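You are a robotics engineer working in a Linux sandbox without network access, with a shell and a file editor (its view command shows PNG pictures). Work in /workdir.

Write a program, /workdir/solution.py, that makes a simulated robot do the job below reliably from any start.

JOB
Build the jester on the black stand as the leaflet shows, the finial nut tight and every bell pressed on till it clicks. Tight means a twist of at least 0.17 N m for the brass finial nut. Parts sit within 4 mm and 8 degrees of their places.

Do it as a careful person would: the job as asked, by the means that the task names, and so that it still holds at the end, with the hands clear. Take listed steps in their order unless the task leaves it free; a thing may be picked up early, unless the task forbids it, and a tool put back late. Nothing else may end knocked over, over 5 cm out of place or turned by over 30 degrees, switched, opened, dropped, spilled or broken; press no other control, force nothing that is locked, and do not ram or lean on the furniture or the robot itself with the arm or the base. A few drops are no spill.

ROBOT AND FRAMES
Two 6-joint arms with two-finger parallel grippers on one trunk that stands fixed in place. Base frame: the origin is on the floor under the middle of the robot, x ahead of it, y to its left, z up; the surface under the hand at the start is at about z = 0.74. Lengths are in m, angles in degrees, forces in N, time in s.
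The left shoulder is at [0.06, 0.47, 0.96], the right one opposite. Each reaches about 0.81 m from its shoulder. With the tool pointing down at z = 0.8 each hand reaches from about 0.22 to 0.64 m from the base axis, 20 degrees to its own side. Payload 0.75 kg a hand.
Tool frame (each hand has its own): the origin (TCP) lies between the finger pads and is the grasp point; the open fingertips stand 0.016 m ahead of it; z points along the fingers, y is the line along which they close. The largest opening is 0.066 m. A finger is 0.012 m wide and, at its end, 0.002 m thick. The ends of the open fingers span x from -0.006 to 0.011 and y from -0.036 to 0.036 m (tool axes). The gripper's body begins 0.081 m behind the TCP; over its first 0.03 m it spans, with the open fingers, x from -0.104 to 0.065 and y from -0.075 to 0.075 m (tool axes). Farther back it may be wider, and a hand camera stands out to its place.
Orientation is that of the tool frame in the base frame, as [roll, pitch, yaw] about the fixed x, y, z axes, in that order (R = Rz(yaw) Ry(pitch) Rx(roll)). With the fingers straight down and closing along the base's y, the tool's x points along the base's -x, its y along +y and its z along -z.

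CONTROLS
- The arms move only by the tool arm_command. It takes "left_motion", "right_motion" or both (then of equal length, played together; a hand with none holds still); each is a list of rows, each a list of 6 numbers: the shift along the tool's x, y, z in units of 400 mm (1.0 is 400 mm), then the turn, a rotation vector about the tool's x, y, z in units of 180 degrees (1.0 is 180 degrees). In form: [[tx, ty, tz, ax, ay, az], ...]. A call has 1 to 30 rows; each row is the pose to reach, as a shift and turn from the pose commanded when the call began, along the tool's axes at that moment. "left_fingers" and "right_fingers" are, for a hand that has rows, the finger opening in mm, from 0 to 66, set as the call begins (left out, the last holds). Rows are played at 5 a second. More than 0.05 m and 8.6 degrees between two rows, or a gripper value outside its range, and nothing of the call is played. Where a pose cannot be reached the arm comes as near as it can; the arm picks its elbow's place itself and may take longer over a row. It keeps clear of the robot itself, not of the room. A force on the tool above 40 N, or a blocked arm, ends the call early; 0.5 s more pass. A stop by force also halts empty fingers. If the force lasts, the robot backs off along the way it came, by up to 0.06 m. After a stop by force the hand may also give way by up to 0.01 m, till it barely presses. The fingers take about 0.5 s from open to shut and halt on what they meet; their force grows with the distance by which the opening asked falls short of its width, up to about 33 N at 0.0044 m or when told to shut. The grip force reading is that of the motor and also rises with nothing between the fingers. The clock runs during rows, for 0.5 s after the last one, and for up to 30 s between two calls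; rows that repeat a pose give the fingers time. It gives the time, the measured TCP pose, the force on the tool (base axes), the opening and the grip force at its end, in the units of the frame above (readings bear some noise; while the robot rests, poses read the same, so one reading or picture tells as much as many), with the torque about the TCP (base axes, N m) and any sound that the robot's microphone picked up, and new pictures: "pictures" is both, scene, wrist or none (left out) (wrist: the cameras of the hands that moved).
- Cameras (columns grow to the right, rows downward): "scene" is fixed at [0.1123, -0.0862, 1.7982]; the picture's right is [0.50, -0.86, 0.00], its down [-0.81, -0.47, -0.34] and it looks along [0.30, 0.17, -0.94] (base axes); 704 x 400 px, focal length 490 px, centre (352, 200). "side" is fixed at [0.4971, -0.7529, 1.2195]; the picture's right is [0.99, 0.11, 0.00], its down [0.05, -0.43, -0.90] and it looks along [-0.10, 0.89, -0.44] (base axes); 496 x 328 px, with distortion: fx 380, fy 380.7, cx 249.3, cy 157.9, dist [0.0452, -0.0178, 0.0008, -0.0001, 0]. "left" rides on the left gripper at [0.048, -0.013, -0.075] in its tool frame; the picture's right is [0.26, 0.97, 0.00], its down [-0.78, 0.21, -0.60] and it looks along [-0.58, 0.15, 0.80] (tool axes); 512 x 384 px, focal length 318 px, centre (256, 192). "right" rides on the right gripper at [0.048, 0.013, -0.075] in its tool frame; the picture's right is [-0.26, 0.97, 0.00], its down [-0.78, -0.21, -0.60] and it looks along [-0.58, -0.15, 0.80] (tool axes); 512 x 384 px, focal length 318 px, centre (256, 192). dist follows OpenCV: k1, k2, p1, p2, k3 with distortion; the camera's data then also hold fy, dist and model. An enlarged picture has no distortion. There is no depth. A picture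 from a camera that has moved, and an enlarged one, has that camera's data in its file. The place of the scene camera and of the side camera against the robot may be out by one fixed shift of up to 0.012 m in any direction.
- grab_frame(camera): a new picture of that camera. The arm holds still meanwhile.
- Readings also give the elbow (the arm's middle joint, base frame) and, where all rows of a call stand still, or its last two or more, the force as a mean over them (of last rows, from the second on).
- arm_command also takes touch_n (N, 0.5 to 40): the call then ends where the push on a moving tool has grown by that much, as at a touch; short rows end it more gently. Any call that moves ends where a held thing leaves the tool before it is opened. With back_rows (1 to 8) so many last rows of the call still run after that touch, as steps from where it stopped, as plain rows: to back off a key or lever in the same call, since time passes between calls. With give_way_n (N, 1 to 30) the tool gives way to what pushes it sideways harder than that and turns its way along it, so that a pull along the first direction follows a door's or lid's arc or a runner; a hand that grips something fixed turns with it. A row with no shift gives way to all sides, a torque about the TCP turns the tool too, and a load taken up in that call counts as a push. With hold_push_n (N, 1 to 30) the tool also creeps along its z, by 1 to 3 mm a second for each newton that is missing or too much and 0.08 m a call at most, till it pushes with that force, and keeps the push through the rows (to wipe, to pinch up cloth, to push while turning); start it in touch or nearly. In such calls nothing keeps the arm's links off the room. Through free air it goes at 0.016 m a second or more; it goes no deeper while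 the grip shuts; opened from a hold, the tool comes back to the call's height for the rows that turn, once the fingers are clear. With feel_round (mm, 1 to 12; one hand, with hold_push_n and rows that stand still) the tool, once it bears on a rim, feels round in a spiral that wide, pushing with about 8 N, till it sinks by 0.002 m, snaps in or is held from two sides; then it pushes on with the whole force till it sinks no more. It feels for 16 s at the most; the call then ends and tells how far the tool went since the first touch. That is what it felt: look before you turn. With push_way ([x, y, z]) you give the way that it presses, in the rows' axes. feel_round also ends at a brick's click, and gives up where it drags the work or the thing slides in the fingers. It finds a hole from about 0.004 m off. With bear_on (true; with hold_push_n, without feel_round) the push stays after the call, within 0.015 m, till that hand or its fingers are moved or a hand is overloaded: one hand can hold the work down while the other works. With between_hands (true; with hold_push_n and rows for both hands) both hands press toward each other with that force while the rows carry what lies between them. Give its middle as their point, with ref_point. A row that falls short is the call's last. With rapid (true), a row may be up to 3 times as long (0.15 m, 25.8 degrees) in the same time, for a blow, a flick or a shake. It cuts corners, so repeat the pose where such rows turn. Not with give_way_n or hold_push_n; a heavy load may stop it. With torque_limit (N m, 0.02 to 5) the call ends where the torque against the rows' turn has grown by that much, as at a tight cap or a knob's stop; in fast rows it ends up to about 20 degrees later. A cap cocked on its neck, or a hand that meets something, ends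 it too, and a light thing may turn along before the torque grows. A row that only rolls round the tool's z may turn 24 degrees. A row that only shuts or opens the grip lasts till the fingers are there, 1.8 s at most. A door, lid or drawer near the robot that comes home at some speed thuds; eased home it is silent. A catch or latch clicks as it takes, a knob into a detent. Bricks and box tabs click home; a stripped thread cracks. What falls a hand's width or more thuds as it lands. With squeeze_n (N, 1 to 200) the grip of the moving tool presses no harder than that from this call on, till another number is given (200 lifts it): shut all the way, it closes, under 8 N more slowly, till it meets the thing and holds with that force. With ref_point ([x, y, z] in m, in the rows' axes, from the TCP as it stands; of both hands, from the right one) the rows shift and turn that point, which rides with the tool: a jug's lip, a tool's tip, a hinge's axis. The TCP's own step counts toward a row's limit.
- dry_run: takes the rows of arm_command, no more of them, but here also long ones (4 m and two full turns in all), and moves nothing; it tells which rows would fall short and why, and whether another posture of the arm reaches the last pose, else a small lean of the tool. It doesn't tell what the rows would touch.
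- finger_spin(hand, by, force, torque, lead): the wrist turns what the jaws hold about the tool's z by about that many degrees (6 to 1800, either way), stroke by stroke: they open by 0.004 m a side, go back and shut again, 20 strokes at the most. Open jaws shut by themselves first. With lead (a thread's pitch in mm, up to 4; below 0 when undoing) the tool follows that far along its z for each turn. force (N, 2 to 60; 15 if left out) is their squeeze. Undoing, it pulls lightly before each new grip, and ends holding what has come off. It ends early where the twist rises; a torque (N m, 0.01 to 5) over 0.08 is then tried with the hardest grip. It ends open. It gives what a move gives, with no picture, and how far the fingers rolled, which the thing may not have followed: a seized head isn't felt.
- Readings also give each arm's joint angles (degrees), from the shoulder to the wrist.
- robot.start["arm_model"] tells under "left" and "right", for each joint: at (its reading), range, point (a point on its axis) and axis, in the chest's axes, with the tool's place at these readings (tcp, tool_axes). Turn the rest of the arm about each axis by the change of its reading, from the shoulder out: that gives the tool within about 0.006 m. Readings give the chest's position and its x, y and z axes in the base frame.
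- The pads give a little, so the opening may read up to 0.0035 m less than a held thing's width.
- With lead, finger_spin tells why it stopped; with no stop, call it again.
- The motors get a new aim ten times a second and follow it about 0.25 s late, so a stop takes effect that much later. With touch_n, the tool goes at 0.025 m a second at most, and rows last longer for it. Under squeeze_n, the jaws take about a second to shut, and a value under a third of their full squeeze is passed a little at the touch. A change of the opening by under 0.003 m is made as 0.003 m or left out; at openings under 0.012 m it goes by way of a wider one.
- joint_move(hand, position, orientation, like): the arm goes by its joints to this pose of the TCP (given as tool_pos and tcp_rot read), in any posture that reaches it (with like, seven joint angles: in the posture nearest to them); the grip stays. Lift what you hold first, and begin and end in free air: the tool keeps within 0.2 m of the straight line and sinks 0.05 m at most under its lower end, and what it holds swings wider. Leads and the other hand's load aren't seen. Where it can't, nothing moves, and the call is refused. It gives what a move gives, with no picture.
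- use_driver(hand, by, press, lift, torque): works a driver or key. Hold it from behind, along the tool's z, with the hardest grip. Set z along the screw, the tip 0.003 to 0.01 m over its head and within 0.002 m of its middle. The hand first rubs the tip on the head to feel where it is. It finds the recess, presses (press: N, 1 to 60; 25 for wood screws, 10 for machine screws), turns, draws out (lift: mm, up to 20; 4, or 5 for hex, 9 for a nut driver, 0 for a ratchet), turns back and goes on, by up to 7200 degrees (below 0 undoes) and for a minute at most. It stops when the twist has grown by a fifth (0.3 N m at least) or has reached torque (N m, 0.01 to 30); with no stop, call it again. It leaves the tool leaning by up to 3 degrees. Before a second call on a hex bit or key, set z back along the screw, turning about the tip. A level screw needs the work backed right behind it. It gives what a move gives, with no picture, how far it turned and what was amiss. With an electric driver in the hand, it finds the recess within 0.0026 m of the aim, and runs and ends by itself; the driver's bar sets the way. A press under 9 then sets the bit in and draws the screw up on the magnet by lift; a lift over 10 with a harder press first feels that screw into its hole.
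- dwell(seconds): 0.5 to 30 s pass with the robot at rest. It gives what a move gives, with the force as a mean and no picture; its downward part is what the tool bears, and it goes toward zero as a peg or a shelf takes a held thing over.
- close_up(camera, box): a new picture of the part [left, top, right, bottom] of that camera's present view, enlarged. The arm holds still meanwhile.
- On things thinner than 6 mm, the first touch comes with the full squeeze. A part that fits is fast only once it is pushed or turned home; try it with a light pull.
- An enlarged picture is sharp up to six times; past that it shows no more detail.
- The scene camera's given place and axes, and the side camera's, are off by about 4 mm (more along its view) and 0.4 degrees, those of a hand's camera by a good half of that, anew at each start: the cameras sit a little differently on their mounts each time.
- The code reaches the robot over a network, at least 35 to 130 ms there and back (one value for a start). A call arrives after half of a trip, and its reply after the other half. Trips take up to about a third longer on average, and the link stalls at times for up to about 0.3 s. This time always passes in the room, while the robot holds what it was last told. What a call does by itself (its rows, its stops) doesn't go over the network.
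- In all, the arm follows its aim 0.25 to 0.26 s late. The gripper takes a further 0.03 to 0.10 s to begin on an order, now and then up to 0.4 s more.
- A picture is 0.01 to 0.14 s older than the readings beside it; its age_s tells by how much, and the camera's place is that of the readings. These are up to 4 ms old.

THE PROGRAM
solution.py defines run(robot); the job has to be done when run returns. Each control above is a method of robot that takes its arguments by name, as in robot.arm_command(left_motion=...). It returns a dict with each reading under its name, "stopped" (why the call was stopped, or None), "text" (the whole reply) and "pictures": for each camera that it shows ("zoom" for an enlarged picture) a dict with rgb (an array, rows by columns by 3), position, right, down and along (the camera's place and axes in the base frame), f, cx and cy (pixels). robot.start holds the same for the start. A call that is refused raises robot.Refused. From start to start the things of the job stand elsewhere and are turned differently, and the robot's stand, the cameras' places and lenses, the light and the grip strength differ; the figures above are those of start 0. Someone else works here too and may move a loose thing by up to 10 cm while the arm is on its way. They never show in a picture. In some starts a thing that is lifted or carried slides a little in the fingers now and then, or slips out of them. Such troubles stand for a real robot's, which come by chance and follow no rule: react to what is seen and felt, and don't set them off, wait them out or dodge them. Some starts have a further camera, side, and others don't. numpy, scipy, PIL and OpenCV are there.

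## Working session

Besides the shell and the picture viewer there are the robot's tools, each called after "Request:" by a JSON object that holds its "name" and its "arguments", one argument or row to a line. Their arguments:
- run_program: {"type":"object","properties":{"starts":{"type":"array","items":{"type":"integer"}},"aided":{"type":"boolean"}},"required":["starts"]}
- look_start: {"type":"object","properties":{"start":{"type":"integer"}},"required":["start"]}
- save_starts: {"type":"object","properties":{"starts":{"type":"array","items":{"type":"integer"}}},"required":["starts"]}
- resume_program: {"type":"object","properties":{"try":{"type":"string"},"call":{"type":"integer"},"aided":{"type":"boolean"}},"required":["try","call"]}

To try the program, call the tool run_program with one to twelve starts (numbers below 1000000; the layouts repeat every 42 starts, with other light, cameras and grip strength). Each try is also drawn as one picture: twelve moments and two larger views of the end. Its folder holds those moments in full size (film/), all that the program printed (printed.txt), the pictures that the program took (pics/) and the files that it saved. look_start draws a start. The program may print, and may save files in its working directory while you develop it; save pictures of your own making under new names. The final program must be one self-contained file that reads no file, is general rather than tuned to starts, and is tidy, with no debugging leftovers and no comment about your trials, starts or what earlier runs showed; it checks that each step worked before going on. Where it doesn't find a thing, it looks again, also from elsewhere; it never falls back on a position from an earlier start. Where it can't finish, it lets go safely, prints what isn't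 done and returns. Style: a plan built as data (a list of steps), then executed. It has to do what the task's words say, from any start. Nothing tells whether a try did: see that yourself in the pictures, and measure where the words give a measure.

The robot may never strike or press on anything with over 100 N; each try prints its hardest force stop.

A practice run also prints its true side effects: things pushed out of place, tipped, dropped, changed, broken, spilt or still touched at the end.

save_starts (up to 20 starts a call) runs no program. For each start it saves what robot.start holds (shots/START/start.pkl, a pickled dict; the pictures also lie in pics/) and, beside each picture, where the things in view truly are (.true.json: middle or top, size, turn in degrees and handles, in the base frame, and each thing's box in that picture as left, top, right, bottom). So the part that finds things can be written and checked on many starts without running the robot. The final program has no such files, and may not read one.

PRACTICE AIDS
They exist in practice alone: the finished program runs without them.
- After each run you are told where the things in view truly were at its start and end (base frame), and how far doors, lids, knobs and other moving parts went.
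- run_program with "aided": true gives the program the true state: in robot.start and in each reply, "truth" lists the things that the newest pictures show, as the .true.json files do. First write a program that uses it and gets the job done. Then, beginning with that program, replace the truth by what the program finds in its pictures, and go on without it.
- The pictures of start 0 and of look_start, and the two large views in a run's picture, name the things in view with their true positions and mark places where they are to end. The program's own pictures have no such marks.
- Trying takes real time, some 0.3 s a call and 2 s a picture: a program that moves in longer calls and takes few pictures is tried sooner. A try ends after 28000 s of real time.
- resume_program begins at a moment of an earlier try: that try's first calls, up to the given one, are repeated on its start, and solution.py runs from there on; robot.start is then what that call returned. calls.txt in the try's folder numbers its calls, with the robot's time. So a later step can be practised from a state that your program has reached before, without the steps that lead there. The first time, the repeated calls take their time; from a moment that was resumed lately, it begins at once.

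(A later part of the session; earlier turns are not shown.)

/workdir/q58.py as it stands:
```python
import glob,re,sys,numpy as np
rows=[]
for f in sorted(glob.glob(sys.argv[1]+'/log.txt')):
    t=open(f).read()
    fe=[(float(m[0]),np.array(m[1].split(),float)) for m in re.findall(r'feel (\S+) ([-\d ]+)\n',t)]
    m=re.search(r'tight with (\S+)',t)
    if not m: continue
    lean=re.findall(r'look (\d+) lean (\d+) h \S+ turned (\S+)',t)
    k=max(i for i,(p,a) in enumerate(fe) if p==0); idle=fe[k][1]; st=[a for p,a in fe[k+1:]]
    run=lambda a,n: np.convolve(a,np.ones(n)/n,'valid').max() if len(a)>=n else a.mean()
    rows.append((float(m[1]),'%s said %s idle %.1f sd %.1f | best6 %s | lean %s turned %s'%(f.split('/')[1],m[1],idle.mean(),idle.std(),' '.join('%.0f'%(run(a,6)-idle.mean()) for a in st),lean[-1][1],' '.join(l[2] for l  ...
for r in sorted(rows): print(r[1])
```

Request:
{"name": "run_program", "arguments": {
  "starts": [1656,48160,38568,35,3194,22030,60103,16551,68927,30541,46888,46395],
  "aided": true
}}

```text
start 1656: the program ran to its end; ended at 3484 s after 1930 calls; force stops 0; side effects: none; picture: runs/055_start1656/film.png
truly, at the start (base frame, m): black jester stand middle [0.446, -0.002, 0.827], turned 49.0 degrees; purple ruff middle [0.509, 0.229, 0.757], turned -46.0 degrees; yellow frill middle [0.486, 0.403, 0.755], turned 15.0 degrees; masked jester head middle [0.362, 0.241, 0.777], turned -46.0 degrees; harlequin crown middle [0.371, 0.151, 0.76], turned -71.0 degrees; red horn middle [0.613, 0.013, 0.751], turned -1.0 degrees; green horn middle [0.585, -0.345, 0.756], turned -58.0 degrees; red horn middle [0.513, -0.386, 0.756], turned -142.0 degrees; green horn middle [0.579, -0.228, 0.756], turned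 -39.0 degrees; brass finial nut middle [0.307, 0.355, 0.762], turned -125.0 degrees; silver bell middle [0.354, -0.216, 0.76], turned -30.0 degrees; gold bell middle [0.301, -0.041, 0.759], turned -165.0 degrees; silver bell middle [0.356, -0.304, 0.76], turned -20.0 degrees; gold bell middle [0.411, -0.2, 0.759], turned -68.0 degrees; silver bell middle [0.319, -0.083, 0.76], turned -145.0 degrees; gold bell middle [0.285, -0.369, 0.759], turned -25.0 degrees
truly, at the end (base frame, m): black jester stand middle [0.445, -0.019, 0.827], turned 41.0 degrees; purple ruff middle [0.445, -0.018, 0.795], turned -139.0 degrees; yellow frill middle [0.445, -0.019, 0.809], turned 43.0 degrees; masked jester head middle [0.445, -0.019, 0.844], turned -141.0 degrees; harlequin crown middle [0.445, -0.019, 0.883], turned -51.0 degrees; red horn middle [0.413, -0.044, 0.917], turned -141.0 degrees; green horn middle [0.419, 0.013, 0.916], turned 129.0 degrees; red horn middle [0.477, 0.007, 0.917], turned 39.0 degrees; green horn middle [0.471, -0.05, 0.917], turned -51.0 degrees; brass finial nut middle [0.445, -0.019, 0.907], turned -89.0 degrees; silver bell middle [0.502, -0.022, 0.802], turned -81.0 degrees; gold bell middle [0.396, -0.058, 0.963], turned -95.0 degrees; silver bell middle [0.449, 0.039, 0.802], turned -135.0 degrees; gold bell middle [0.485, -0.067, 0.963], turned -127.0 degrees; silver bell middle [0.441, -0.075, 0.802], turned 175.0 degrees; gold bell middle [0.494, 0.022, 0.963], turned -112.0 degrees

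start 48160: the program ran to its end; ended at 4362 s after 1886 calls; force stops 0; side effects: none; picture: runs/055_start48160/film.png
truly, at the start (base frame, m): black jester stand middle [0.405, 0.077, 0.827], turned -91.0 degrees; purple ruff middle [0.596, 0.187, 0.757], turned 120.0 degrees; yellow frill middle [0.425, 0.55, 0.754], turned 1.0 degrees; masked jester head middle [0.379, 0.404, 0.777], turned -140.0 degrees; harlequin crown middle [0.536, 0.326, 0.76], turned 156.0 degrees; red horn middle [0.555, 0.078, 0.756], turned -99.0 degrees; green horn middle [0.684, -0.095, 0.748], turned 80.0 degrees; red horn middle [0.639, -0.04, 0.756], turned 158.0 degrees; green horn middle [0.56, -0.246, 0.756], turned 37.0 degrees; brass finial nut middle [0.381, 0.293, 0.762], turned -98.0 degrees; silver bell middle [0.373, 0.239, 0.76], turned -129.0 degrees; gold bell middle [0.457, -0.125, 0.759], turned 9.0 degrees; silver bell middle [0.357, -0.073, 0.76], turned 27.0 degrees; gold bell middle [0.519, 0.023, 0.759], turned 8.0 degrees; silver bell middle [0.442, -0.076, 0.76], turned 63.0 degrees; gold bell middle [0.371, -0.035, 0.759], turned -98.0 degrees
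truly, at the end (base frame, m): black jester stand middle [0.405, 0.077, 0.827], turned -91.0 degrees; purple ruff middle [0.405, 0.077, 0.795], turned 90.0 degrees; yellow frill middle [0.405, 0.077, 0.809], turned 179.0 degrees; masked jester head middle [0.405, 0.077, 0.844], turned 179.0 degrees; harlequin crown middle [0.405, 0.077, 0.883], turned 89.0 degrees; red horn middle [0.555, 0.078, 0.756], turned -99.0 degrees; green horn middle [0.684, -0.095, 0.748], turned 80.0 degrees; red horn middle [0.639, -0.04, 0.756], turned 158.0 degrees; green horn middle [0.56, -0.246, 0.756], turned 37.0 degrees; brass finial nut middle [0.306, 0.313, 0.753], turned 40.0 degrees; silver bell middle [0.446, 0.037, 0.802], turned 0.0 degrees; gold bell middle [0.457, -0.125, 0.759], turned 9.0 degrees; silver bell middle [0.446, 0.117, 0.802], turned 29.0 degrees; gold bell middle [0.519, 0.023, 0.759], turned 8.0 degrees; silver bell middle [0.365, 0.117, 0.802], turned 29.0 degrees; gold bell middle [0.371, -0.035, 0.759], turned -98.0 degrees

start 38568: the program ran to its end; ended at 3328 s after 1819 calls; force stops 0; side effects: none; picture: runs/055_start38568/film.png
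truly, at the start (base frame, m): black jester stand middle [0.46, 0.092, 0.827], turned -47.0 degrees; purple ruff middle [0.524, 0.279, 0.757], turned 170.0 degrees; yellow frill middle [0.433, 0.505, 0.754], turned 117.0 degrees; masked jester head middle [0.366, 0.319, 0.777], turned -47.0 degrees; harlequin crown middle [0.374, 0.229, 0.76], turned -72.0 degrees; red horn middle [0.589, -0.149, 0.756], turned 167.0 degrees; green horn middle [0.612, -0.308, 0.747], turned -39.0 degrees; red horn middle [0.583, -0.036, 0.756], turned 153.0 degrees; green horn middle [0.542, -0.266, 0.772], turned 77.0 degrees; brass finial nut middle [0.328, 0.494, 0.762], turned -170.0 degrees; silver bell middle [0.294, 0.092, 0.76], turned 38.0 degrees; gold bell middle [0.296, -0.095, 0.759], turned 168.0 degrees; silver bell middle [0.427, -0.171, 0.76], turned 62.0 degrees; gold bell middle [0.412, -0.075, 0.759], turned -89.0 degrees; silver bell middle [0.332, -0.018, 0.76], turned 56.0 degrees; gold bell middle [0.294, -0.213, 0.759], turned -47.0 degrees
truly, at the end (base frame, m): black jester stand middle [0.455, 0.097, 0.827], turned -60.0 degrees; purple ruff middle [0.456, 0.097, 0.795], turned 120.0 degrees; yellow frill middle [0.455, 0.097, 0.809], turned -61.0 degrees; masked jester head middle [0.455, 0.097, 0.844], turned -62.0 degrees; harlequin crown middle [0.455, 0.097, 0.883], turned -62.0 degrees; red horn middle [0.474, 0.061, 0.917], turned -62.0 degrees; green horn middle [0.419, 0.078, 0.917], turned -152.0 degrees; red horn middle [0.436, 0.133, 0.917], turned 118.0 degrees; green horn middle [0.492, 0.116, 0.917], turned 28.0 degrees; brass finial nut middle [0.455, 0.097, 0.907], turned 51.0 degrees; silver bell middle [0.441, 0.042, 0.802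], turned 48.0 degrees; gold bell middle [0.399, 0.068, 0.963], turned 175.0 degrees; silver bell middle [0.471, 0.152, 0.802], turned 119.0 degrees; gold bell middle [0.424, 0.152, 0.963], turned -15.0 degrees; silver bell middle [0.401, 0.112, 0.802], turned 28.0 degrees; gold bell middle [0.485, 0.041, 0.963], turned -172.0 degrees

start 35: the program ran to its end; ended at 3483 s after 1912 calls; force stops 0; side effects: none; picture: runs/055_start35/film.png
truly, at the start (base frame, m): black jester stand middle [0.474, -0.029, 0.827], turned -82.0 degrees; purple ruff middle [0.559, 0.312, 0.757], turned -63.0 degrees; yellow frill middle [0.357, 0.403, 0.754], turned -91.0 degrees; masked jester head middle [0.322, 0.244, 0.777], turned 54.0 degrees; harlequin crown middle [0.321, 0.133, 0.76], turned -164.0 degrees; red horn middle [0.548, 0.127, 0.756], turned 159.0 degrees; green horn middle [0.592, -0.132, 0.755], turned -179.0 degrees; red horn middle [0.532, -0.226, 0.796], turned 1.0 degrees; green horn middle [0.587, -0.315, 0.756], turned 158.0 degrees; brass finial nut middle [0.292, 0.32, 0.762], turned 180.0 degrees; silver bell middle [0.327, 0.058, 0.76], turned -154.0 degrees; gold bell middle [0.337, -0.075, 0.759], turned -72.0 degrees; silver bell middle [0.311, -0.317, 0.76], turned 10.0 degrees; gold bell middle [0.299, -0.384, 0.759], turned 68.0 degrees; silver bell middle [0.304, -0.023, 0.76], turned -139.0 degrees; gold bell middle [0.4, -0.198, 0.759], turned -37.0 degrees
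truly, at the end (base frame, m): black jester stand middle [0.475, -0.034, 0.827], turned -93.0 degrees; purple ruff middle [0.476, -0.034, 0.795], turned 176.0 degrees; yellow frill middle [0.475, -0.034, 0.809], turned 86.0 degrees; masked jester head middle [0.475, -0.034, 0.844], turned -6.0 degrees; harlequin crown middle [0.475, -0.034, 0.883], turned 174.0 degrees; red horn middle [0.435, -0.03, 0.916], turned 174.0 degrees; green horn middle [0.471, -0.075, 0.917], turned -96.0 degrees; red horn middle [0.516, -0.039, 0.916], turned -6.0 degrees; green horn middle [0.479, 0.006, 0.916], turned 84.0 degrees; brass finial nut middle [0.475, -0.034, 0.907], turned 56.0 degrees; silver bell middle [0.438, 0.009, 0.802], turned 176.0 degrees; gold bell middle [0.468, -0.097, 0.963], turned -145.0 degrees; silver bell middle [0.518, 0.004, 0.802], turned -2.0 degrees; gold bell middle [0.482, 0.029, 0.963], turned -24.0 degrees; silver bell middle [0.433, -0.072, 0.802], turned 146.0 degrees; gold bell middle [0.412, -0.028, 0.963], turned 12.0 degrees

start 3194: the program ran to its end; ended at 3694 s after 2029 calls; force stops 0; side effects: none; picture: runs/055_start3194/film.png
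truly, at the start (base frame, m): black jester stand middle [0.52, 0.079, 0.827], turned -45.0 degrees; purple ruff middle [0.555, 0.302, 0.757], turned 171.0 degrees; yellow frill middle [0.484, 0.481, 0.755], turned -55.0 degrees; masked jester head middle [0.422, 0.353, 0.777], turned -178.0 degrees; harlequin crown middle [0.431, 0.215, 0.76], turned -70.0 degrees; red horn middle [0.668, -0.056, 0.754], turned 141.0 degrees; green horn middle [0.694, -0.179, 0.751], turned 82.0 degrees; red horn middle [0.66, -0.105, 0.756], turned 42.0 degrees; green horn middle [0.565, -0.415, 0.747], turned -121.0 degrees; brass finial nut middle [0.337, 0.491, 0.757], turned 28.0 degrees; silver bell middle [0.361, 0.051, 0.76], turned 48.0 degrees; gold bell middle [0.462, -0.298, 0.759], turned 2.0 degrees; silver bell middle [0.405, -0.1, 0.76], turned 52.0 degrees; gold bell middle [0.404, -0.282, 0.759], turned 112.0 degrees; silver bell middle [0.47, -0.054, 0.76], turned 141.0 degrees; gold bell middle [0.365, -0.254, 0.759], turned -80.0 degrees
truly, at the end (base frame, m): black jester stand middle [0.501, 0.081, 0.827], turned -57.0 degrees; purple ruff middle [0.501, 0.081, 0.795], turned -147.0 degrees; yellow frill middle [0.501, 0.081, 0.809], turned -147.0 degrees; masked jester head middle [0.501, 0.081, 0.844], turned 122.0 degrees; harlequin crown middle [0.501, 0.081, 0.883], turned -58.0 degrees; red horn middle [0.479, 0.115, 0.917], turned 122.0 degrees; green horn middle [0.466, 0.059, 0.917], turned -148.0 degrees; red horn middle [0.522, 0.046, 0.917], turned -58.0 degrees; green horn middle [0.536, 0.102, 0.917], turned 32.0 degrees; brass finial nut middle [0.501, 0.081, 0.907], turned 162.0 degrees; silver bell middle [0.557, 0.069, 0.802], turned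 64.0 degrees; gold bell middle [0.447, 0.047, 0.963], turned 1.0 degrees; silver bell middle [0.489, 0.025, 0.802], turned 92.0 degrees; gold bell middle [0.555, 0.114, 0.963], turned 102.0 degrees; silver bell middle [0.445, 0.092, 0.802], turned 107.0 degrees; gold bell middle [0.534, 0.027, 0.963], turned 179.0 degrees

start 22030: the program ran to its end; ended at 3702 s after 2035 calls; force stops 0; side effects: none; picture: runs/055_start22030/film.png
truly, at the start (base frame, m): black jester stand middle [0.48, 0.071, 0.827], turned 89.0 degrees; purple ruff middle [0.552, 0.337, 0.757], turned -43.0 degrees; yellow frill middle [0.471, 0.455, 0.755], turned -78.0 degrees; masked jester head middle [0.368, 0.514, 0.777], turned 6.0 degrees; harlequin crown middle [0.396, 0.297, 0.76], turned 169.0 degrees; red horn middle [0.691, -0.138, 0.748], turned 73.0 degrees; green horn middle [0.638, 0.033, 0.756], turned 79.0 degrees; red horn middle [0.646, -0.065, 0.756], turned 150.0 degrees; green horn middle [0.661, -0.217, 0.756], turned -23.0 degrees; brass finial nut middle [0.349, 0.446, 0.762], turned -168.0 degrees; silver bell middle [0.378, -0.257, 0.76], turned -73.0 degrees; gold bell middle [0.377, 0.138, 0.759], turned -67.0 degrees; silver bell middle [0.351, -0.009, 0.76], turned -162.0 degrees; gold bell middle [0.464, -0.258, 0.759], turned 175.0 degrees; silver bell middle [0.526, -0.267, 0.76], turned 78.0 degrees; gold bell middle [0.456, -0.195, 0.759], turned 144.0 degrees
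truly, at the end (base frame, m): black jester stand middle [0.468, 0.079, 0.827], turned 90.0 degrees; purple ruff middle [0.468, 0.079, 0.795], turned 0.0 degrees; yellow frill middle [0.468, 0.08, 0.809], turned 180.0 degrees; masked jester head middle [0.468, 0.08, 0.844], turned -92.0 degrees; harlequin crown middle [0.468, 0.08, 0.883], turned 88.0 degrees; red horn middle [0.469, 0.12, 0.916], turned 88.0 degrees; green horn middle [0.427, 0.081, 0.916], turned 178.0 degrees; red horn middle [0.466, 0.039, 0.916], turned -92.0 degrees; green horn middle [0.509, 0.078, 0.916], turned -2.0 degrees; brass finial nut middle [0.468, 0.079, 0.907], turned 51.0 degrees; silver bell middle [0.508, 0.039, 0.802], turned -152.0 degrees; gold bell middle [0.466, 0.016, 0.963], turned -106.0 degrees; silver bell middle [0.428, 0.119, 0.802], turned -91.0 degrees; gold bell middle [0.531, 0.077, 0.963], turned 165.0 degrees; silver bell middle [0.428, 0.039, 0.802], turned 106.0 degrees; gold bell middle [0.47, 0.143, 0.963], turned 102.0 degrees

start 60103: the program ran to its end; ended at 3511 s after 1852 calls; force stops 0; side effects: none; picture: runs/055_start60103/film.png
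truly, at the start (base frame, m): black jester stand middle [0.499, -0.028, 0.827], turned -167.0 degrees; purple ruff middle [0.548, 0.216, 0.757], turned 84.0 degrees; yellow frill middle [0.437, 0.401, 0.754], turned 81.0 degrees; masked jester head middle [0.323, 0.238, 0.777], turned 26.0 degrees; harlequin crown middle [0.38, 0.125, 0.76], turned -70.0 degrees; red horn middle [0.502, -0.1, 0.766], turned 149.0 degrees; green horn middle [0.631, -0.18, 0.761], turned 168.0 degrees; red horn middle [0.632, -0.136, 0.754], turned 102.0 degrees; green horn middle [0.663, -0.386, 0.747], turned 32.0 degrees; brass finial nut middle [0.312, 0.16, 0.762], turned -29.0 degrees; silver bell middle [0.335, 0.025, 0.76], turned 13.0 degrees; gold bell middle [0.399, -0.138, 0.759], turned -133.0 degrees; silver bell middle [0.326, -0.335, 0.76], turned -171.0 degrees; gold bell middle [0.321, -0.226, 0.759], turned 180.0 degrees; silver bell middle [0.446, -0.235, 0.76], turned -3.0 degrees; gold bell middle [0.468, -0.435, 0.748], turned -83.0 degrees
truly, at the end (base frame, m): black jester stand middle [0.497, -0.036, 0.827], turned -168.0 degrees; purple ruff middle [0.497, -0.036, 0.795], turned 103.0 degrees; yellow frill middle [0.497, -0.036, 0.809], turned -79.0 degrees; masked jester head middle [0.497, -0.036, 0.844], turned -80.0 degrees; harlequin crown middle [0.497, -0.037, 0.883], turned -80.0 degrees; red horn middle [0.49, 0.004, 0.916], turned 100.0 degrees; green horn middle [0.456, -0.044, 0.919], turned -170.0 degrees; red horn middle [0.504, -0.077, 0.917], turned -80.0 degrees; green horn middle [0.537, -0.03, 0.916], turned 10.0 degrees; brass finial nut middle [0.497, -0.036, 0.907], turned -87.0 degrees; silver bell middle [0.466, -0.085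, 0.802], turned -61.0 degrees; gold bell middle [0.434, -0.048, 0.965], turned -79.0 degrees; silver bell middle [0.527, 0.012, 0.802], turned -137.0 degrees; gold bell middle [0.559, -0.026, 0.963], turned -50.0 degrees; silver bell middle [0.448, -0.006, 0.802], turned 58.0 degrees; gold bell middle [0.486, 0.026, 0.963], turned -24.0 degrees

start 16551: the program ran to its end; ended at 3355 s after 1869 calls; force stops 0; side effects: none; picture: runs/055_start16551/film.png
truly, at the start (base frame, m): black jester stand middle [0.419, 0.081, 0.827], turned -22.0 degrees; purple ruff middle [0.537, 0.295, 0.757], turned -126.0 degrees; yellow frill middle [0.35, 0.488, 0.755], turned -148.0 degrees; masked jester head middle [0.328, 0.31, 0.777], turned -19.0 degrees; harlequin crown middle [0.322, 0.225, 0.76], turned 176.0 degrees; red horn middle [0.513, -0.301, 0.752], turned -119.0 degrees; green horn middle [0.59, -0.295, 0.752], turned -52.0 degrees; red horn middle [0.586, -0.026, 0.756], turned -145.0 degrees; green horn middle [0.589, -0.097, 0.756], turned 23.0 degrees; brass finial nut middle [0.426, 0.295, 0.762], turned 96.0 degrees; silver bell middle [0.378, -0.035, 0.76], turned -79.0 degrees; gold bell middle [0.438, -0.259, 0.759], turned 37.0 degrees; silver bell middle [0.424, -0.034, 0.76], turned -8.0 degrees; gold bell middle [0.34, -0.336, 0.748], turned 0.0 degrees; silver bell middle [0.324, -0.088, 0.76], turned 106.0 degrees; gold bell middle [0.297, 0.039, 0.759], turned -172.0 degrees
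truly, at the end (base frame, m): black jester stand middle [0.414, 0.085, 0.827], turned -25.0 degrees; purple ruff middle [0.413, 0.085, 0.795], turned -116.0 degrees; yellow frill middle [0.414, 0.086, 0.809], turned -116.0 degrees; masked jester head middle [0.413, 0.086, 0.844], turned -27.0 degrees; harlequin crown middle [0.413, 0.086, 0.883], turned 152.0 degrees; red horn middle [0.45, 0.066, 0.917], turned -28.0 degrees; green horn middle [0.394, 0.049, 0.917], turned -118.0 degrees; red horn middle [0.377, 0.105, 0.917], turned 153.0 degrees; green horn middle [0.432, 0.122, 0.917], turned 62.0 degrees; brass finial nut middle [0.414, 0.085, 0.907], turned 47.0 degrees; silver bell middle [0.36, 0.067, 0.802], turned -69.0 degrees; gold bell middle [0.443, 0.142, 0.963], turned 19.0 degrees; silver bell middle [0.395, 0.139, 0.802], turned 35.0 degrees; gold bell middle [0.469, 0.056, 0.963], turned -105.0 degrees; silver bell middle [0.467, 0.104, 0.802], turned 80.0 degrees; gold bell middle [0.357, 0.115, 0.963], turned 136.0 degrees

start 68927: the program ran to its end; ended at 3647 s after 2025 calls; force stops 0; side effects: none; picture: runs/055_start68927/film.png
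truly, at the start (base frame, m): black jester stand middle [0.449, 0.114, 0.827], turned 138.0 degrees; purple ruff middle [0.51, 0.401, 0.757], turned -177.0 degrees; yellow frill middle [0.479, 0.547, 0.753], turned 69.0 degrees; masked jester head middle [0.342, 0.324, 0.777], turned 138.0 degrees; harlequin crown middle [0.298, 0.128, 0.76], turned 163.0 degrees; red horn middle [0.575, 0.046, 0.756], turned 64.0 degrees; green horn middle [0.646, -0.252, 0.747], turned 29.0 degrees; red horn middle [0.592, -0.106, 0.761], turned -102.0 degrees; green horn middle [0.578, -0.153, 0.756], turned -30.0 degrees; brass finial nut middle [0.292, 0.447, 0.762], turned -27.0 degrees; silver bell middle [0.394, -0.242, 0.76], turned 31.0 degrees; gold bell middle [0.291, -0.253, 0.759], turned -25.0 degrees; silver bell middle [0.359, -0.332, 0.75], turned -118.0 degrees; gold bell middle [0.489, -0.273, 0.751], turned 44.0 degrees; silver bell middle [0.349, -0.116, 0.76], turned 78.0 degrees; gold bell middle [0.302, -0.083, 0.759], turned 72.0 degrees
truly, at the end (base frame, m): black jester stand middle [0.441, 0.119, 0.827], turned 124.0 degrees; purple ruff middle [0.441, 0.118, 0.795], turned 33.0 degrees; yellow frill middle [0.441, 0.119, 0.809], turned -57.0 degrees; masked jester head middle [0.441, 0.118, 0.844], turned 122.0 degrees; harlequin crown middle [0.441, 0.119, 0.883], turned 121.0 degrees; red horn middle [0.42, 0.154, 0.916], turned 121.0 degrees; green horn middle [0.406, 0.097, 0.916], turned -149.0 degrees; red horn middle [0.462, 0.084, 0.916], turned -59.0 degrees; green horn middle [0.476, 0.14, 0.916], turned 31.0 degrees; brass finial nut middle [0.441, 0.119, 0.907], turned -100.0 degrees; silver bell middle [0.496, 0.107, 0.802],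 turned -131.0 degrees; gold bell middle [0.474, 0.065, 0.963], turned -120.0 degrees; silver bell middle [0.429, 0.062, 0.802], turned 78.0 degrees; gold bell middle [0.387, 0.086, 0.963], turned 62.0 degrees; silver bell middle [0.385, 0.13, 0.802], turned 47.0 degrees; gold bell middle [0.495, 0.152, 0.963], turned 77.0 degrees

start 30541: the program ran to its end; ended at 3265 s after 1841 calls; force stops 0; side effects: none; picture: runs/055_start30541/film.png
truly, at the start (base frame, m): black jester stand middle [0.456, 0.098, 0.827], turned -46.0 degrees; purple ruff middle [0.506, 0.313, 0.757], turned -46.0 degrees; yellow frill middle [0.426, 0.488, 0.755], turned -81.0 degrees; masked jester head middle [0.359, 0.325, 0.777], turned -46.0 degrees; harlequin crown middle [0.368, 0.234, 0.76], turned -71.0 degrees; red horn middle [0.522, -0.068, 0.796], turned -1.0 degrees; green horn middle [0.576, -0.039, 0.756], turned -52.0 degrees; red horn middle [0.592, 0.028, 0.753], turned 68.0 degrees; green horn middle [0.573, -0.163, 0.756], turned -48.0 degrees; brass finial nut middle [0.332, 0.491, 0.762], turned 100.0 degrees; silver bell middle [0.496, -0.357, 0.749], turned 91.0 degrees; gold bell middle [0.416, -0.217, 0.759], turned -69.0 degrees; silver bell middle [0.308, -0.072, 0.76], turned 3.0 degrees; gold bell middle [0.337, -0.023, 0.759], turned -89.0 degrees; silver bell middle [0.298, -0.153, 0.76], turned 83.0 degrees; gold bell middle [0.313, 0.063, 0.759], turned 103.0 degrees
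truly, at the end (base frame, m): black jester stand middle [0.445, 0.101, 0.827], turned -53.0 degrees; purple ruff middle [0.446, 0.101, 0.795], turned -143.0 degrees; yellow frill middle [0.445, 0.101, 0.809], turned -54.0 degrees; masked jester head middle [0.445, 0.101, 0.844], turned -55.0 degrees; harlequin crown middle [0.445, 0.101, 0.883], turned -55.0 degrees; red horn middle [0.469, 0.068, 0.916], turned -55.0 degrees; green horn middle [0.412, 0.078, 0.916], turned -145.0 degrees; red horn middle [0.422, 0.135, 0.916], turned 125.0 degrees; green horn middle [0.479, 0.125, 0.916], turned 35.0 degrees; brass finial nut middle [0.445, 0.101, 0.907], turned 41.0 degrees; silver bell middle [0.454, 0.158, 0.802], turned 129.0 degrees; gold bell middle [0.497, 0.138, 0.963], turned -56.0 degrees; silver bell middle [0.389, 0.109, 0.802], turned -24.0 degrees; gold bell middle [0.409, 0.153, 0.963], turned 4.0 degrees; silver bell middle [0.502, 0.093, 0.802], turned 54.0 degrees; gold bell middle [0.393, 0.065, 0.963], turned 111.0 degrees

start 46888: the program ran to its end; ended at 3512 s after 1965 calls; force stops 0; side effects: none; picture: runs/055_start46888/film.png
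truly, at the start (base frame, m): black jester stand middle [0.462, 0.189, 0.827], turned -44.0 degrees; purple ruff middle [0.504, 0.405, 0.757], turned -44.0 degrees; yellow frill middle [0.46, 0.555, 0.755], turned 84.0 degrees; masked jester head middle [0.357, 0.411, 0.777], turned -44.0 degrees; harlequin crown middle [0.311, 0.249, 0.76], turned 14.0 degrees; red horn middle [0.575, 0.058, 0.756], turned -151.0 degrees; green horn middle [0.591, -0.164, 0.756], turned 117.0 degrees; red horn middle [0.576, -0.052, 0.757], turned 150.0 degrees; green horn middle [0.581, -0.23, 0.748], turned -14.0 degrees; brass finial nut middle [0.289, 0.399, 0.762], turned 18.0 degrees; silver bell middle [0.316, 0.157, 0.76], turned 64.0 degrees; gold bell middle [0.293, 0.104, 0.759], turned 31.0 degrees; silver bell middle [0.305, -0.054, 0.76], turned 180.0 degrees; gold bell middle [0.47, -0.251, 0.748], turned 118.0 degrees; silver bell middle [0.31, -0.166, 0.76], turned 45.0 degrees; gold bell middle [0.319, -0.264, 0.748], turned 23.0 degrees
truly, at the end (base frame, m): black jester stand middle [0.459, 0.191, 0.827], turned -44.0 degrees; purple ruff middle [0.46, 0.191, 0.795], turned -44.0 degrees; yellow frill middle [0.459, 0.191, 0.809], turned -44.0 degrees; masked jester head middle [0.459, 0.192, 0.844], turned -43.0 degrees; harlequin crown middle [0.459, 0.192, 0.883], turned 45.0 degrees; red horn middle [0.488, 0.163, 0.917], turned -45.0 degrees; green horn middle [0.43, 0.163, 0.917], turned -135.0 degrees; red horn middle [0.43, 0.221, 0.917], turned 135.0 degrees; green horn middle [0.488, 0.22, 0.917], turned 45.0 degrees; brass finial nut middle [0.459, 0.191, 0.907], turned 0.0 degrees; silver bell middle [0.461, 0.134, 0.802], turned 151.0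 degrees; gold bell middle [0.504, 0.236, 0.963], turned 44.0 degrees; silver bell middle [0.403, 0.19, 0.802], turned 165.0 degrees; gold bell middle [0.414, 0.237, 0.963], turned -89.0 degrees; silver bell middle [0.516, 0.193, 0.802], turned 32.0 degrees; gold bell middle [0.504, 0.147, 0.963], turned -1.0 degrees

start 46395: the program ran to its end; ended at 3697 s after 2135 calls; force stops 0; side effects: none; picture: runs/055_start46395/film.png
truly, at the start (base frame, m): black jester stand middle [0.425, 0.08, 0.827], turned -70.0 degrees; purple ruff middle [0.505, 0.255, 0.757], turned 7.0 degrees; yellow frill middle [0.363, 0.506, 0.754], turned -80.0 degrees; masked jester head middle [0.333, 0.359, 0.777], turned -89.0 degrees; harlequin crown middle [0.313, 0.22, 0.76], turned 71.0 degrees; red horn middle [0.612, -0.029, 0.751], turned -49.0 degrees; green horn middle [0.601, -0.211, 0.756], turned -45.0 degrees; red horn middle [0.592, 0.088, 0.756], turned 92.0 degrees; green horn middle [0.541, -0.236, 0.78], turned 142.0 degrees; brass finial nut middle [0.487, 0.423, 0.762], turned -29.0 degrees; silver bell middle [0.386, -0.316, 0.751], turned -172.0 degrees; gold bell middle [0.345, -0.236, 0.759], turned 72.0 degrees; silver bell middle [0.414, -0.277, 0.76], turned 31.0 degrees; gold bell middle [0.3, -0.229, 0.759], turned 166.0 degrees; silver bell middle [0.323, -0.301, 0.76], turned -48.0 degrees; gold bell middle [0.395, -0.087, 0.759], turned 99.0 degrees
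truly, at the end (base frame, m): black jester stand middle [0.415, 0.088, 0.827], turned -77.0 degrees; purple ruff middle [0.415, 0.089, 0.795], turned 14.0 degrees; yellow frill middle [0.415, 0.089, 0.809], turned 103.0 degrees; masked jester head middle [0.415, 0.089, 0.844], turned -79.0 degrees; harlequin crown middle [0.415, 0.089, 0.883], turned 101.0 degrees; red horn middle [0.408, 0.129, 0.916], turned 101.0 degrees; green horn middle [0.375, 0.081, 0.917], turned -169.0 degrees; red horn middle [0.423, 0.048, 0.916], turned -79.0 degrees; green horn middle [0.455, 0.096, 0.916], turned 11.0 degrees; brass finial nut middle [0.415, 0.088, 0.907], turned -96.0 degrees; gold bell middle [0.478, 0.1, 0.963], turned 117.0 degrees; silver bell middle [0.366, 0.118, 0.802], turned 119.0 degrees; gold bell middle [0.427, 0.026, 0.963], turned -128.0 degrees; silver bell middle [0.464, 0.059, 0.802], turned 76.0 degrees; gold bell middle [0.403, 0.151, 0.963], turned 131.0 degrees; silver bell middle [0.444, 0.137, 0.802], turned -163.0 degrees
```

```bash
cd /workdir; for r in runs/055*; do echo "$r: $(grep -c Setback: $r/log.txt) $(grep -h -o 'tight with.*' $r/log.txt)"; grep Setback: $r/log.txt | cut -c1-110 | head -16; done; python3 q58.py 'runs/055*'
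```

```text
runs/055_start16551: 0 tight with 0.32 N m
runs/055_start1656: 0 tight with 0.26 N m
runs/055_start22030: 3 tight with 0.27 N m
1506 Setback: neither hand can get hold of the green horn
1519 Setback: neither hand can get hold of the green horn
1830 Setback: the gold bell is not where it was
runs/055_start30541: 2 tight with 0.23 N m
 638 Setback: the crown slides out of the fingers
1632 Setback: the gold bell is not where it was
runs/055_start3194: 1 tight with 0.26 N m
 475 Setback: the head is not where it was
runs/055_start35: 0 tight with 0.23 N m
runs/055_start38568: 0 tight with 0.19 N m
runs/055_start46395: 3 tight with 0.25 N m
1609 Setback: the red horn cannot be seated as it is held
1973 Setback: the gold bell is not where it was
2058 Setback: the fingers do not get round the gold bell
runs/055_start46888: 0 tight with 0.27 N m
runs/055_start48160: 12 
 609 Setback: the left arm was stopped: stopped in row 5 (left hand): the held thing left the tool; the comman
 743 Setback: no nut is in sight
 799 Setback: the nut is not where it was
 920 Setback: no nut is in sight
1040 Setback: no nut is in sight
1160 Setback: no nut is in sight
1280 Setback: no nut is in sight
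1400 Setback: no nut is in sight
1520 Setback: no nut is in sight
1640 Setback: no nut is in sight
1760 Setback: no nut is in sight
1880 Setback: no nut is in sight
runs/055_start60103: 0 tight with 0.36 N m
runs/055_start68927: 0 tight with 0.27 N m
055_start38568 said 0.19 idle 1.2 sd 2.0 | best6 6 20 17 21 20 19 | lean 0 turned 3.2 3.5 0.4
055_start30541 said 0.23 idle 1.5 sd 1.7 | best6 4 3 4 4 11 24 20 21 | lean 0 turned 2.3 0.7 0.3
055_start35 said 0.23 idle 10.5 sd 3.5 | best6 7 7 8 7 8 13 23 23 21 | lean 23 turned 0.6 0.4 0.1
055_start46395 said 0.25 idle 1.3 sd 3.0 | best6 3 4 3 4 3 2 4 4 4 5 3 4 4 4 15 25 | lean 0 turned 0.0 2.0 3.0
055_start1656 said 0.26 idle 3.3 sd 2.6 | best6 4 5 4 5 4 4 3 4 5 15 25 | lean 15 turned 0.3 1.8 0.2
055_start3194 said 0.26 idle 8.7 sd 3.0 | best6 7 8 8 8 6 5 7 5 26 | lean 23 turned 0.0 1.1 1.1
055_start22030 said 0.27 idle 1.4 sd 2.2 | best6 3 3 3 3 4 4 3 14 27 | lean 7 turned -0.1 2.2 1.4
055_start46888 said 0.27 idle 1.9 sd 2.7 | best6 3 3 6 2 2 2 4 6 0 8 26 | lean 0 turned 0.0 2.2 0.5
055_start68927 said 0.27 idle 0.9 sd 2.3 | best6 5 5 4 4 5 4 5 4 6 5 4 5 26 | lean 0 turned 0.0 0.8 5.0
055_start16551 said 0.32 idle 1.0 sd 1.2 | best6 5 4 5 4 4 5 5 24 31 | lean 0 turned 0.5 1.6 0.5
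055_start60103 said 0.36 idle 8.3 sd 4.7 | best6 6 5 6 5 8 19 35 | lean 30 turned 1.0 1.6 2.7
```

```bash
cd /workdir && awk '/FIT nut/{f=1} f' runs/055_start48160/log.txt | cut -c1-170 | head -120
```

```text
 575 FIT nut t 1046 real 898
 583    inspect nut 0.46 [391.4 304.7 762.7] moved 0.2 tilt 0 #104
 591    follow_host crown 0.46 [-0.0 -0.4 -0.5 -0.1 0.1 -0.1] #105
 591    sight_host crown 0.59 [-0.1 0.1 0.1 -0.0 -0.0 -0.0] #106
 591    sight_host crown 0.59 [-0.0 0.1 0.1 -0.0 0.0 -0.0] #107
 591   take left nut cost 0.0 w 25/35 lean 7 tilt 0 [0.2 0.1 7.6]
 596    glance_at nut 0.38 [0.0 -0.1 -0.0 -0.1 -0.2 0.2] #108
 603    glance_at nut 0.43 [-0.1 -0.2 0.0 -0.1 -0.1 0.1] #109
 605    shut w 24.1 [-0.6 0.0 -0.1]
 608    grip1 0.53 [0.2 -0.3 0.0 0.0 0.3 -0.3] w 24.1 #110
 609    >> 609 stopped in row 5 (left hand): the held thing left the tool; the commanded pose is now the measured one
 609 Setback: the left arm was stopped: stopped in row 5 (left hand): the held thing left the tool; the commanded pose is now the measured one
 609 CHECKPOINT 609 setback
 609   free_hands
 613 FIT nut t 1108 real 946
 613   look_for
 743 Setback: no nut is in sight
 743 CHECKPOINT 743 setback
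 743   free_hands
 747 FIT nut t 1456 real 1214
 747   look_for
 799    inspect nut 0.09 [767.8 226.8 774.6] moved 0.0 tilt 65 #111
 799 Setback: the nut is not where it was
 799 CHECKPOINT 799 setback
 799   free_hands
 803 FIT nut t 1595 real 1308
 803   look_for
 920 Setback: no nut is in sight
 920 CHECKPOINT 920 setback
 920   free_hands
 924 FIT nut t 1906 real 1513
 924   look_for
1040 Setback: no nut is in sight
1040 CHECKPOINT 1040 setback
1040   free_hands
1044 FIT nut t 2211 real 1713
1044   look_for
1160 Setback: no nut is in sight
1160 CHECKPOINT 1160 setback
1160   free_hands
1164 FIT nut t 2517 real 1916
1164   look_for
1280 Setback: no nut is in sight
1280 CHECKPOINT 1280 setback
1280   free_hands
1284 FIT nut t 2824 real 2170
1284   look_for
1400 Setback: no nut is in sight
1400 CHECKPOINT 1400 setback
1400   free_hands
1404 FIT nut t 3127 real 2365
1404   look_for
1520 Setback: no nut is in sight
1520 CHECKPOINT 1520 setback
1520   free_hands
1524 FIT nut t 3434 real 2606
1524   look_for
1640 Setback: no nut is in sight
1640 CHECKPOINT 1640 setback
1640   free_hands
1644 FIT nut t 3741 real 2829
1644   look_for
1760 Setback: no nut is in sight
1760 CHECKPOINT 1760 setback
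1760   free_hands
1764 FIT nut t 4047 real 3039
1764   look_for
1880 Setback: no nut is in sight
1880   free_hands
1886 Not done: set the nut on the thread
1886 Not done: screw the nut tight
1886 Not done: see which way the face looks
1886 Not done: stand the horns in the crown
1886 Not done: press the gold bells on the horns
1886 Not done: leave the rack where it stood
1886 END real 3253 cpu 639
```

```bash
cd /workdir && cat src/h_search.py; sed -n 58,200p src/j_survey.py
```

```text
# ---------------------------------------------------------------- finding things

SEARCHED = np.array([[-0.185, -0.66], [0.36, 0.6]])
PERCHES = (0.018, 0.036, 0.055, 0.145)


def attitudes(kind, lean):
    """Turns that cover the ways in which a kind of thing may lie, if it leans no more than so far."""
    spins = [0] if kind.symmetry == ROUND else range(0, 360 // kind.symmetry, 30 if lean else 10)
    leans = [(heading, tilt) for tilt in range(0, lean + 1, 30) for heading in range(0, 360, 30 if tilt % 180 else 360)]
    heading, tilt, spin = np.array([way + (spin,) for way in leans for spin in spins]).T * DEG
    return turn(Z, heading) @ turn(Y, tilt) @ turn(Z, spin)


def distinct(poses, count, degrees):
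    """The first so many poses that differ in their turn."""
    chosen = []
    while len(poses) and len(chosen) < count:
        chosen.append(poses[0])
        poses = poses[norm(gap(poses[0], poses)[:, 3:], axis=1) > degrees * DEG]
    return np.array(chosen)


def play_of(kind, metres, degrees, tilting=True):
    """The sizes of the likely shifts and turns of a resting thing, in its own axes."""
    tilt = min(degrees, kind.lean / 2) * tilting
    return [metres, metres, metres * tilt / degrees], [tilt, tilt, degrees * (kind.symmetry != ROUND)]


def look_alikes(kind, pose, doubtful=False):
    """The poses that may be taken for this one from afar."""
    middle, turns = kind.shape.middle, attitudes(kind, kind.lean)
    if kind.symmetry == ROUND or kind is HEAD and doubtful:
        return shift(carry(pose, middle)) @ turns[::len(turns) // 120 + 1] @ shift(-middle)
    if kind in HORNS:
        roll, flip = lattice(range(0, 360, 45), [0, 180]).T * DEG
        heart = HORN_PIN * MM / 2
        return pose @ shift(heart) @ turn(unit(heart), roll) @ turn(Y, flip) @ shift(-heart)
    return pose @ turn(Z, np.arange(0, 360 / kind.symmetry, 15) * DEG)


def best_fit(kind, poses, metres, degrees, pictures, others):
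    fits = [fit(kind.shape, pose, free(*play_of(kind, metres, degrees), pose, swing(pose, kind.shape.middle)),
                pictures, others) for pose in poses]
    return max(fits, key=lambda f: f.share ** 2 * f.length * (1.15 if f.pose[2, 2] > 0.98 else 1))


class Search:
    """Finds things by their paints in whole pictures, leaving out what is known already."""

    def __init__(self, bench, pictures, known):
        self.bench, self.pictures = bench, pictures
        self.votes = [self.paint_votes(picture) for picture in pictures]
        for thing in known:
            self.explain(thing)

    def paint_votes(self, picture):
        """For each paint and pixel, whether a thing of that paint is there (100), is not (-100) or is hidden (0)."""
        places = picture.on_level(picture.pixels(1), MAT_Z).reshape(picture.rgb.shape)
        plan = carry(inverse(self.bench.mat), places)[..., :2]
        seen = ~picture.covered(picture.hands) & (plan[..., 0] > SEARCHED[0, 0])
        colours = picture.blurred(1.4)
        logs = np.log(colours + 12)
        surroundings = cv2.medianBlur(np.minimum(colours * 0.7, 255).astype(np.uint8), 45) / 0.7
        foreign = np.ones(seen.shape)
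        for ground in (self.bench.on_mat(places, -10 * MM), ~self.bench.on_mat(places, 3 * MM)):
            near = ground & seen & (abs(plan) < MAT_HALF + 0.06).all(-1)
            if near.any():
                change = logs[ground] - np.median(logs[near], 0)
                foreign[ground] *= np.maximum(ramp(np.ptp(change, axis=1), 0.1, 0.2),
                                              ramp(abs(change[:, 1] + 0.1), 0.35, 0.5))
        foreign = np.maximum(foreign, ramp(norm(logs - np.log(surroundings + 12), axis=-1), 0.12, 0.3))
        likeness = likenesses(colours) * foreign
        light, patch = logs[..., 1], np.ones((9, 9))
        glints = cv2.morphologyEx(light, cv2.MORPH_CLOSE, patch) - cv2.morphologyEx(light, cv2.MORPH_OPEN, patch)
        likeness[SILVER] = (ramp(cv2.dilate(glints, patch), 0.2, 0.4) * ramp(np.ptp(logs, axis=-1), 0.4, 0.25)
                            * ramp(cv2.dilate(colours[..., 1], patch), 110, 150))
        return ((200 * likeness - 100) * seen).astype(np.int8)

    def explain(self, thing):
        """Takes away the votes where a thing is, but for those of a horn or a lost thing that may lie on it."""
        strays = {RED, GREEN, *(phantom.kind.paint for phantom in self.bench.phantoms)} - {thing.kind.paint, SILVER}
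        for picture, votes in zip(self.pictures, self.votes):
            covered = picture.covered([thing.body])
            for paint in PAINTS:
                most = 100 if paint in (RED, GREEN) else 50
                votes[paint, covered] = np.clip(votes[paint, covered], -40, most) * (paint in strays)

    def poll(self, paint, points):
        """Each picture's votes for a paint at a stack of points."""
        for picture, votes in zip(self.pictures, self.votes):
            uv = picture.project(points)
            columns, rows = np.moveaxis(np.clip(uv + 0.5, 0, picture.size - 1).astype(int), -1, 0)
            yield picture, votes[paint, rows, columns] * picture.shows(uv, 0) / 100

    def places(self, kind, height):
        """Places where the pictures agree on a patch of the kind's paint, the clearest first."""
        cell = 4 * MM
        xs, ys = (np.arange(low, high, cell) for low, high in SEARCHED.T)
        found = []
        levels = [0.003, 0.02, 0.045] if kind in HORNS else [height]
        for level in levels + [levels[0] + perch for perch in PERCHES if self.bench.lost(kind)]:
            points = carry(self.bench.mat, np.stack(np.broadcast_arrays(xs[:, None], ys, level), -1))
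            votes = np.array([votes for _, votes in self.poll(kind.paint, points)])
            width = np.clip(0.25 * kind.shape.radius, 4 * MM, 20 * MM) / cell
            ayes, cast = (cv2.GaussianBlur(v.sum(0), (0, 0), width) for v in (np.maximum(votes, 0), abs(votes)))
            shares = ayes / (cast + 0.7)
            shares -= 0.8 * cv2.GaussianBlur(shares, (0, 0), 4 * width)
            peaks = (shares > 0.12) & (shares >= cv2.dilate(shares, np.ones((5, 5))))
            found += zip(shares[peaks] * (1 if level in levels else 0.85), points[peaks])
        return [point for _, point in sorted(found, key=lambda place: -place[0])]

    def match(self, kind, poses, count, tilting):
        """Moves the most promising poses about till the shape's paints cover most votes."""
        shape, random = kind.shape, np.random.default_rng(0)
        paints = shape.paints[shape.skin_faces]
        picked = random.choice(np.nonzero((paints == kind.paint) | (kind.lean > 90))[0], 200)
        points, normals = shape.skin[picked], shape.normals[shape.skin_faces[picked]]
        paints = np.where(np.isin(paints[picked], (kind.paint, DARK)), paints[picked], ANY)

        def marks(poses):
            places, facing, total = carry(poses, points), swing(poses, normals), 0
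            for picture, votes in self.poll(paints, places):
                sights = origin(picture.pose) - places
                total = total + (votes * np.maximum(dot(facing, sights), 0) / dot(sights, sights) ** 1.5).sum(-1)
            return total

        poses = distinct(poses[np.argsort(-marks(poses))], 3 * count, 40 if kind.lean > 90 else 5)
        metres, degrees = play_of(kind, 0.08 * shape.radius, 10, tilting)
        for scale in (1, 0.8, 0.6, 0.4, 0.25):
            steps = np.r_[[np.zeros(6)], random.normal(size=(30, 6))] * scale
            moves = frame(steps[:, 3:] * degrees * DEG, steps[:, :3] * metres + shape.middle) @ shift(-shape.middle)
            trials = poses[:, None] @ moves
            results = marks(trials)
            poses = trials[range(len(poses)), results.argmax(1)]
        return distinct(poses[np.argsort(-results.max(1))], count, 25)

    def candidate(self, kind, place, heart):
        """The best fit of a kind of thing whose paint has its heart near a place."""
        middle = place + (self.bench.floor(place) - MAT_Z) * Z
        upright = shift(middle) @ attitudes(kind, 0) @ shift(-heart)
        tilted = shift(place) @ attitudes(kind, max(kind.lean, 60)) @ shift(-heart)
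        if kind is LEAFLET:
            x, y, yaw = lattice(np.arange(0.17, 0.33, 0.02), np.arange(-0.3, 0.31, 0.03), range(-24, 25, 8)).T
            upright = self.bench.mat @ shift(np.c_[x, y, 0 * x + TABLE_Z - MAT_Z]) @ turn(Z, yaw * DEG)
        if kind.symmetry == ROUND:
            poses = look_alikes(kind, upright[0]) if self.bench.lost(kind) else upright
        elif kind in HORNS:
            poses = self.match(kind, tilted, 5, True)
        elif kind is HEAD or kind.lean and self.bench.lost(kind):
            poses = np.r_[self.match(kind, upright, 2, False), self.match(kind, tilted, 2, True)]
        else:
            poses = self.match(kind, upright, 2, False)
        pictures = [picture for picture, vote in self.poll(kind.paint, place) if vote or kind.shape.radius > 0.03]
        return best_fit(kind, poses, 3.5 * MM, 5, pictures, self.bench.bodies())

    def find(self, kind):
        """Adds the likeliest further thing of a kind to the bench, if there is one."""
        heart = kind.shape.skin[kind.shape.paints[kind.shape.skin_faces] == kind.paint].mean(0)
        tried, fits = [], []
        for place in self.places(kind, heart[2]):
            if len(tried) < 7 and all(norm(place - other) > 15 * MM for other in tried):
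                seen = self.candidate(kind, place, heart)
                seen.share *= 0.85 ** len(tried) * ramp(seen.length, 0.012, 0.04)
                seen.share *= not self.bench.is_taken(carry(seen.pose, kind.shape.middle))
                seen.share *= 0.7 ** sum(norm(origin(lost.pose - seen.pose)) < 0.012 for lost in self.bench.lost(kind))
                tried.append(place)
                fits.append(seen)
                if seen.share > 0.55 * kind.clarity:
                    break
        best = max(fits, key=lambda f: f.share, default=None)
        if best and best.share > 0.25 * kind.clarity:
            self.bench.things.append(Thing(kind, best.pose))
            self.explain(self.bench.things[-1])
def look_for(bench, kind):
    """Looks round the place where a kind of thing was last missed, then ever wider, till a loose one is known."""
    rounds = [thing.middle + np.c_[ring_of(0.06, 4), [0] * 4] for thing in bench.lost(kind)[-1:] if bench.setbacks < 2]
    rounds += [carry(bench.mat, lattice(xs, ys, [0])) for xs, ys in
               (([-0.07, 0.12], np.linspace(-0.4, 0.4, 6)), ([-0.1, 0.05, 0.2], np.linspace(-0.52, 0.48, 7)))]
    for points in rounds:
        pictures = []
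        for number, point in enumerate(sorted(points, key=lambda point: point[1])):
            arm = bench.nearest_arm(point)
            bench.make_way_for(arm)
            bench.overlook(arm, np.r_[point[:2], MAT_Z], wrapped(2.2 * number, 5.2))
            pictures.append(bench.sight_grid(arm))
        take_stock(bench, pictures)
        if any(not thing.host for thing in bench.those(kind)):
            return
    raise Setback('no %s is in sight' % kind.name)


def follow_rack(bench, rack, pictures):
    seen = bench.refit(rack, free([4 * MM, 4 * MM, 0], [0, 0, 2.5]), pictures)
    if seen.share > 0.4 * RACK.clarity and seen.length > 0.06:
        rack.pose = seen.pose


def inspect(bench, thing):
    """Finds out from close by just how a loose thing lies; forgets it if it is not there."""
    kind, arm, supposed = thing.kind, bench.nearest_arm(thing.middle), thing.pose
    for _ in range(3):
        whole, pictures = bench.views(arm, thing)
        for rack in bench.those(RACK):
            if (abs(carry(inverse(rack.pose), thing.middle)) < [0.11, 0.17, 0.1]).all():
                follow_rack(bench, rack, whole)
        before, others = thing.middle, bench.bodies(thing)
        seen = best_fit(kind, [thing.pose], 4 * MM, 8, pictures, others)
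        for _ in range(2):
            poses = look_alikes(kind, seen.pose, seen.share < 0.5 * kind.clarity)
            seen = best_fit(kind, poses, 2.5 * MM, 12, pictures, others)
            if kind not in HORNS and seen.share > 0.75 * kind.clarity:
                break
        is_another = kind in BELLS and bench.is_taken(carry(seen.pose, kind.shape.middle), thing)
        if seen.share < 0.25 * kind.clarity or is_another:
            break
        thing.pose = seen.pose
        if seen.share > 0.62 * kind.clarity and norm(thing.middle - before) < 6 * MM:
            return
    thing.pose = supposed
    bench.forget(thing)
    raise Setback('the %s is not where it was' % kind.name)
```

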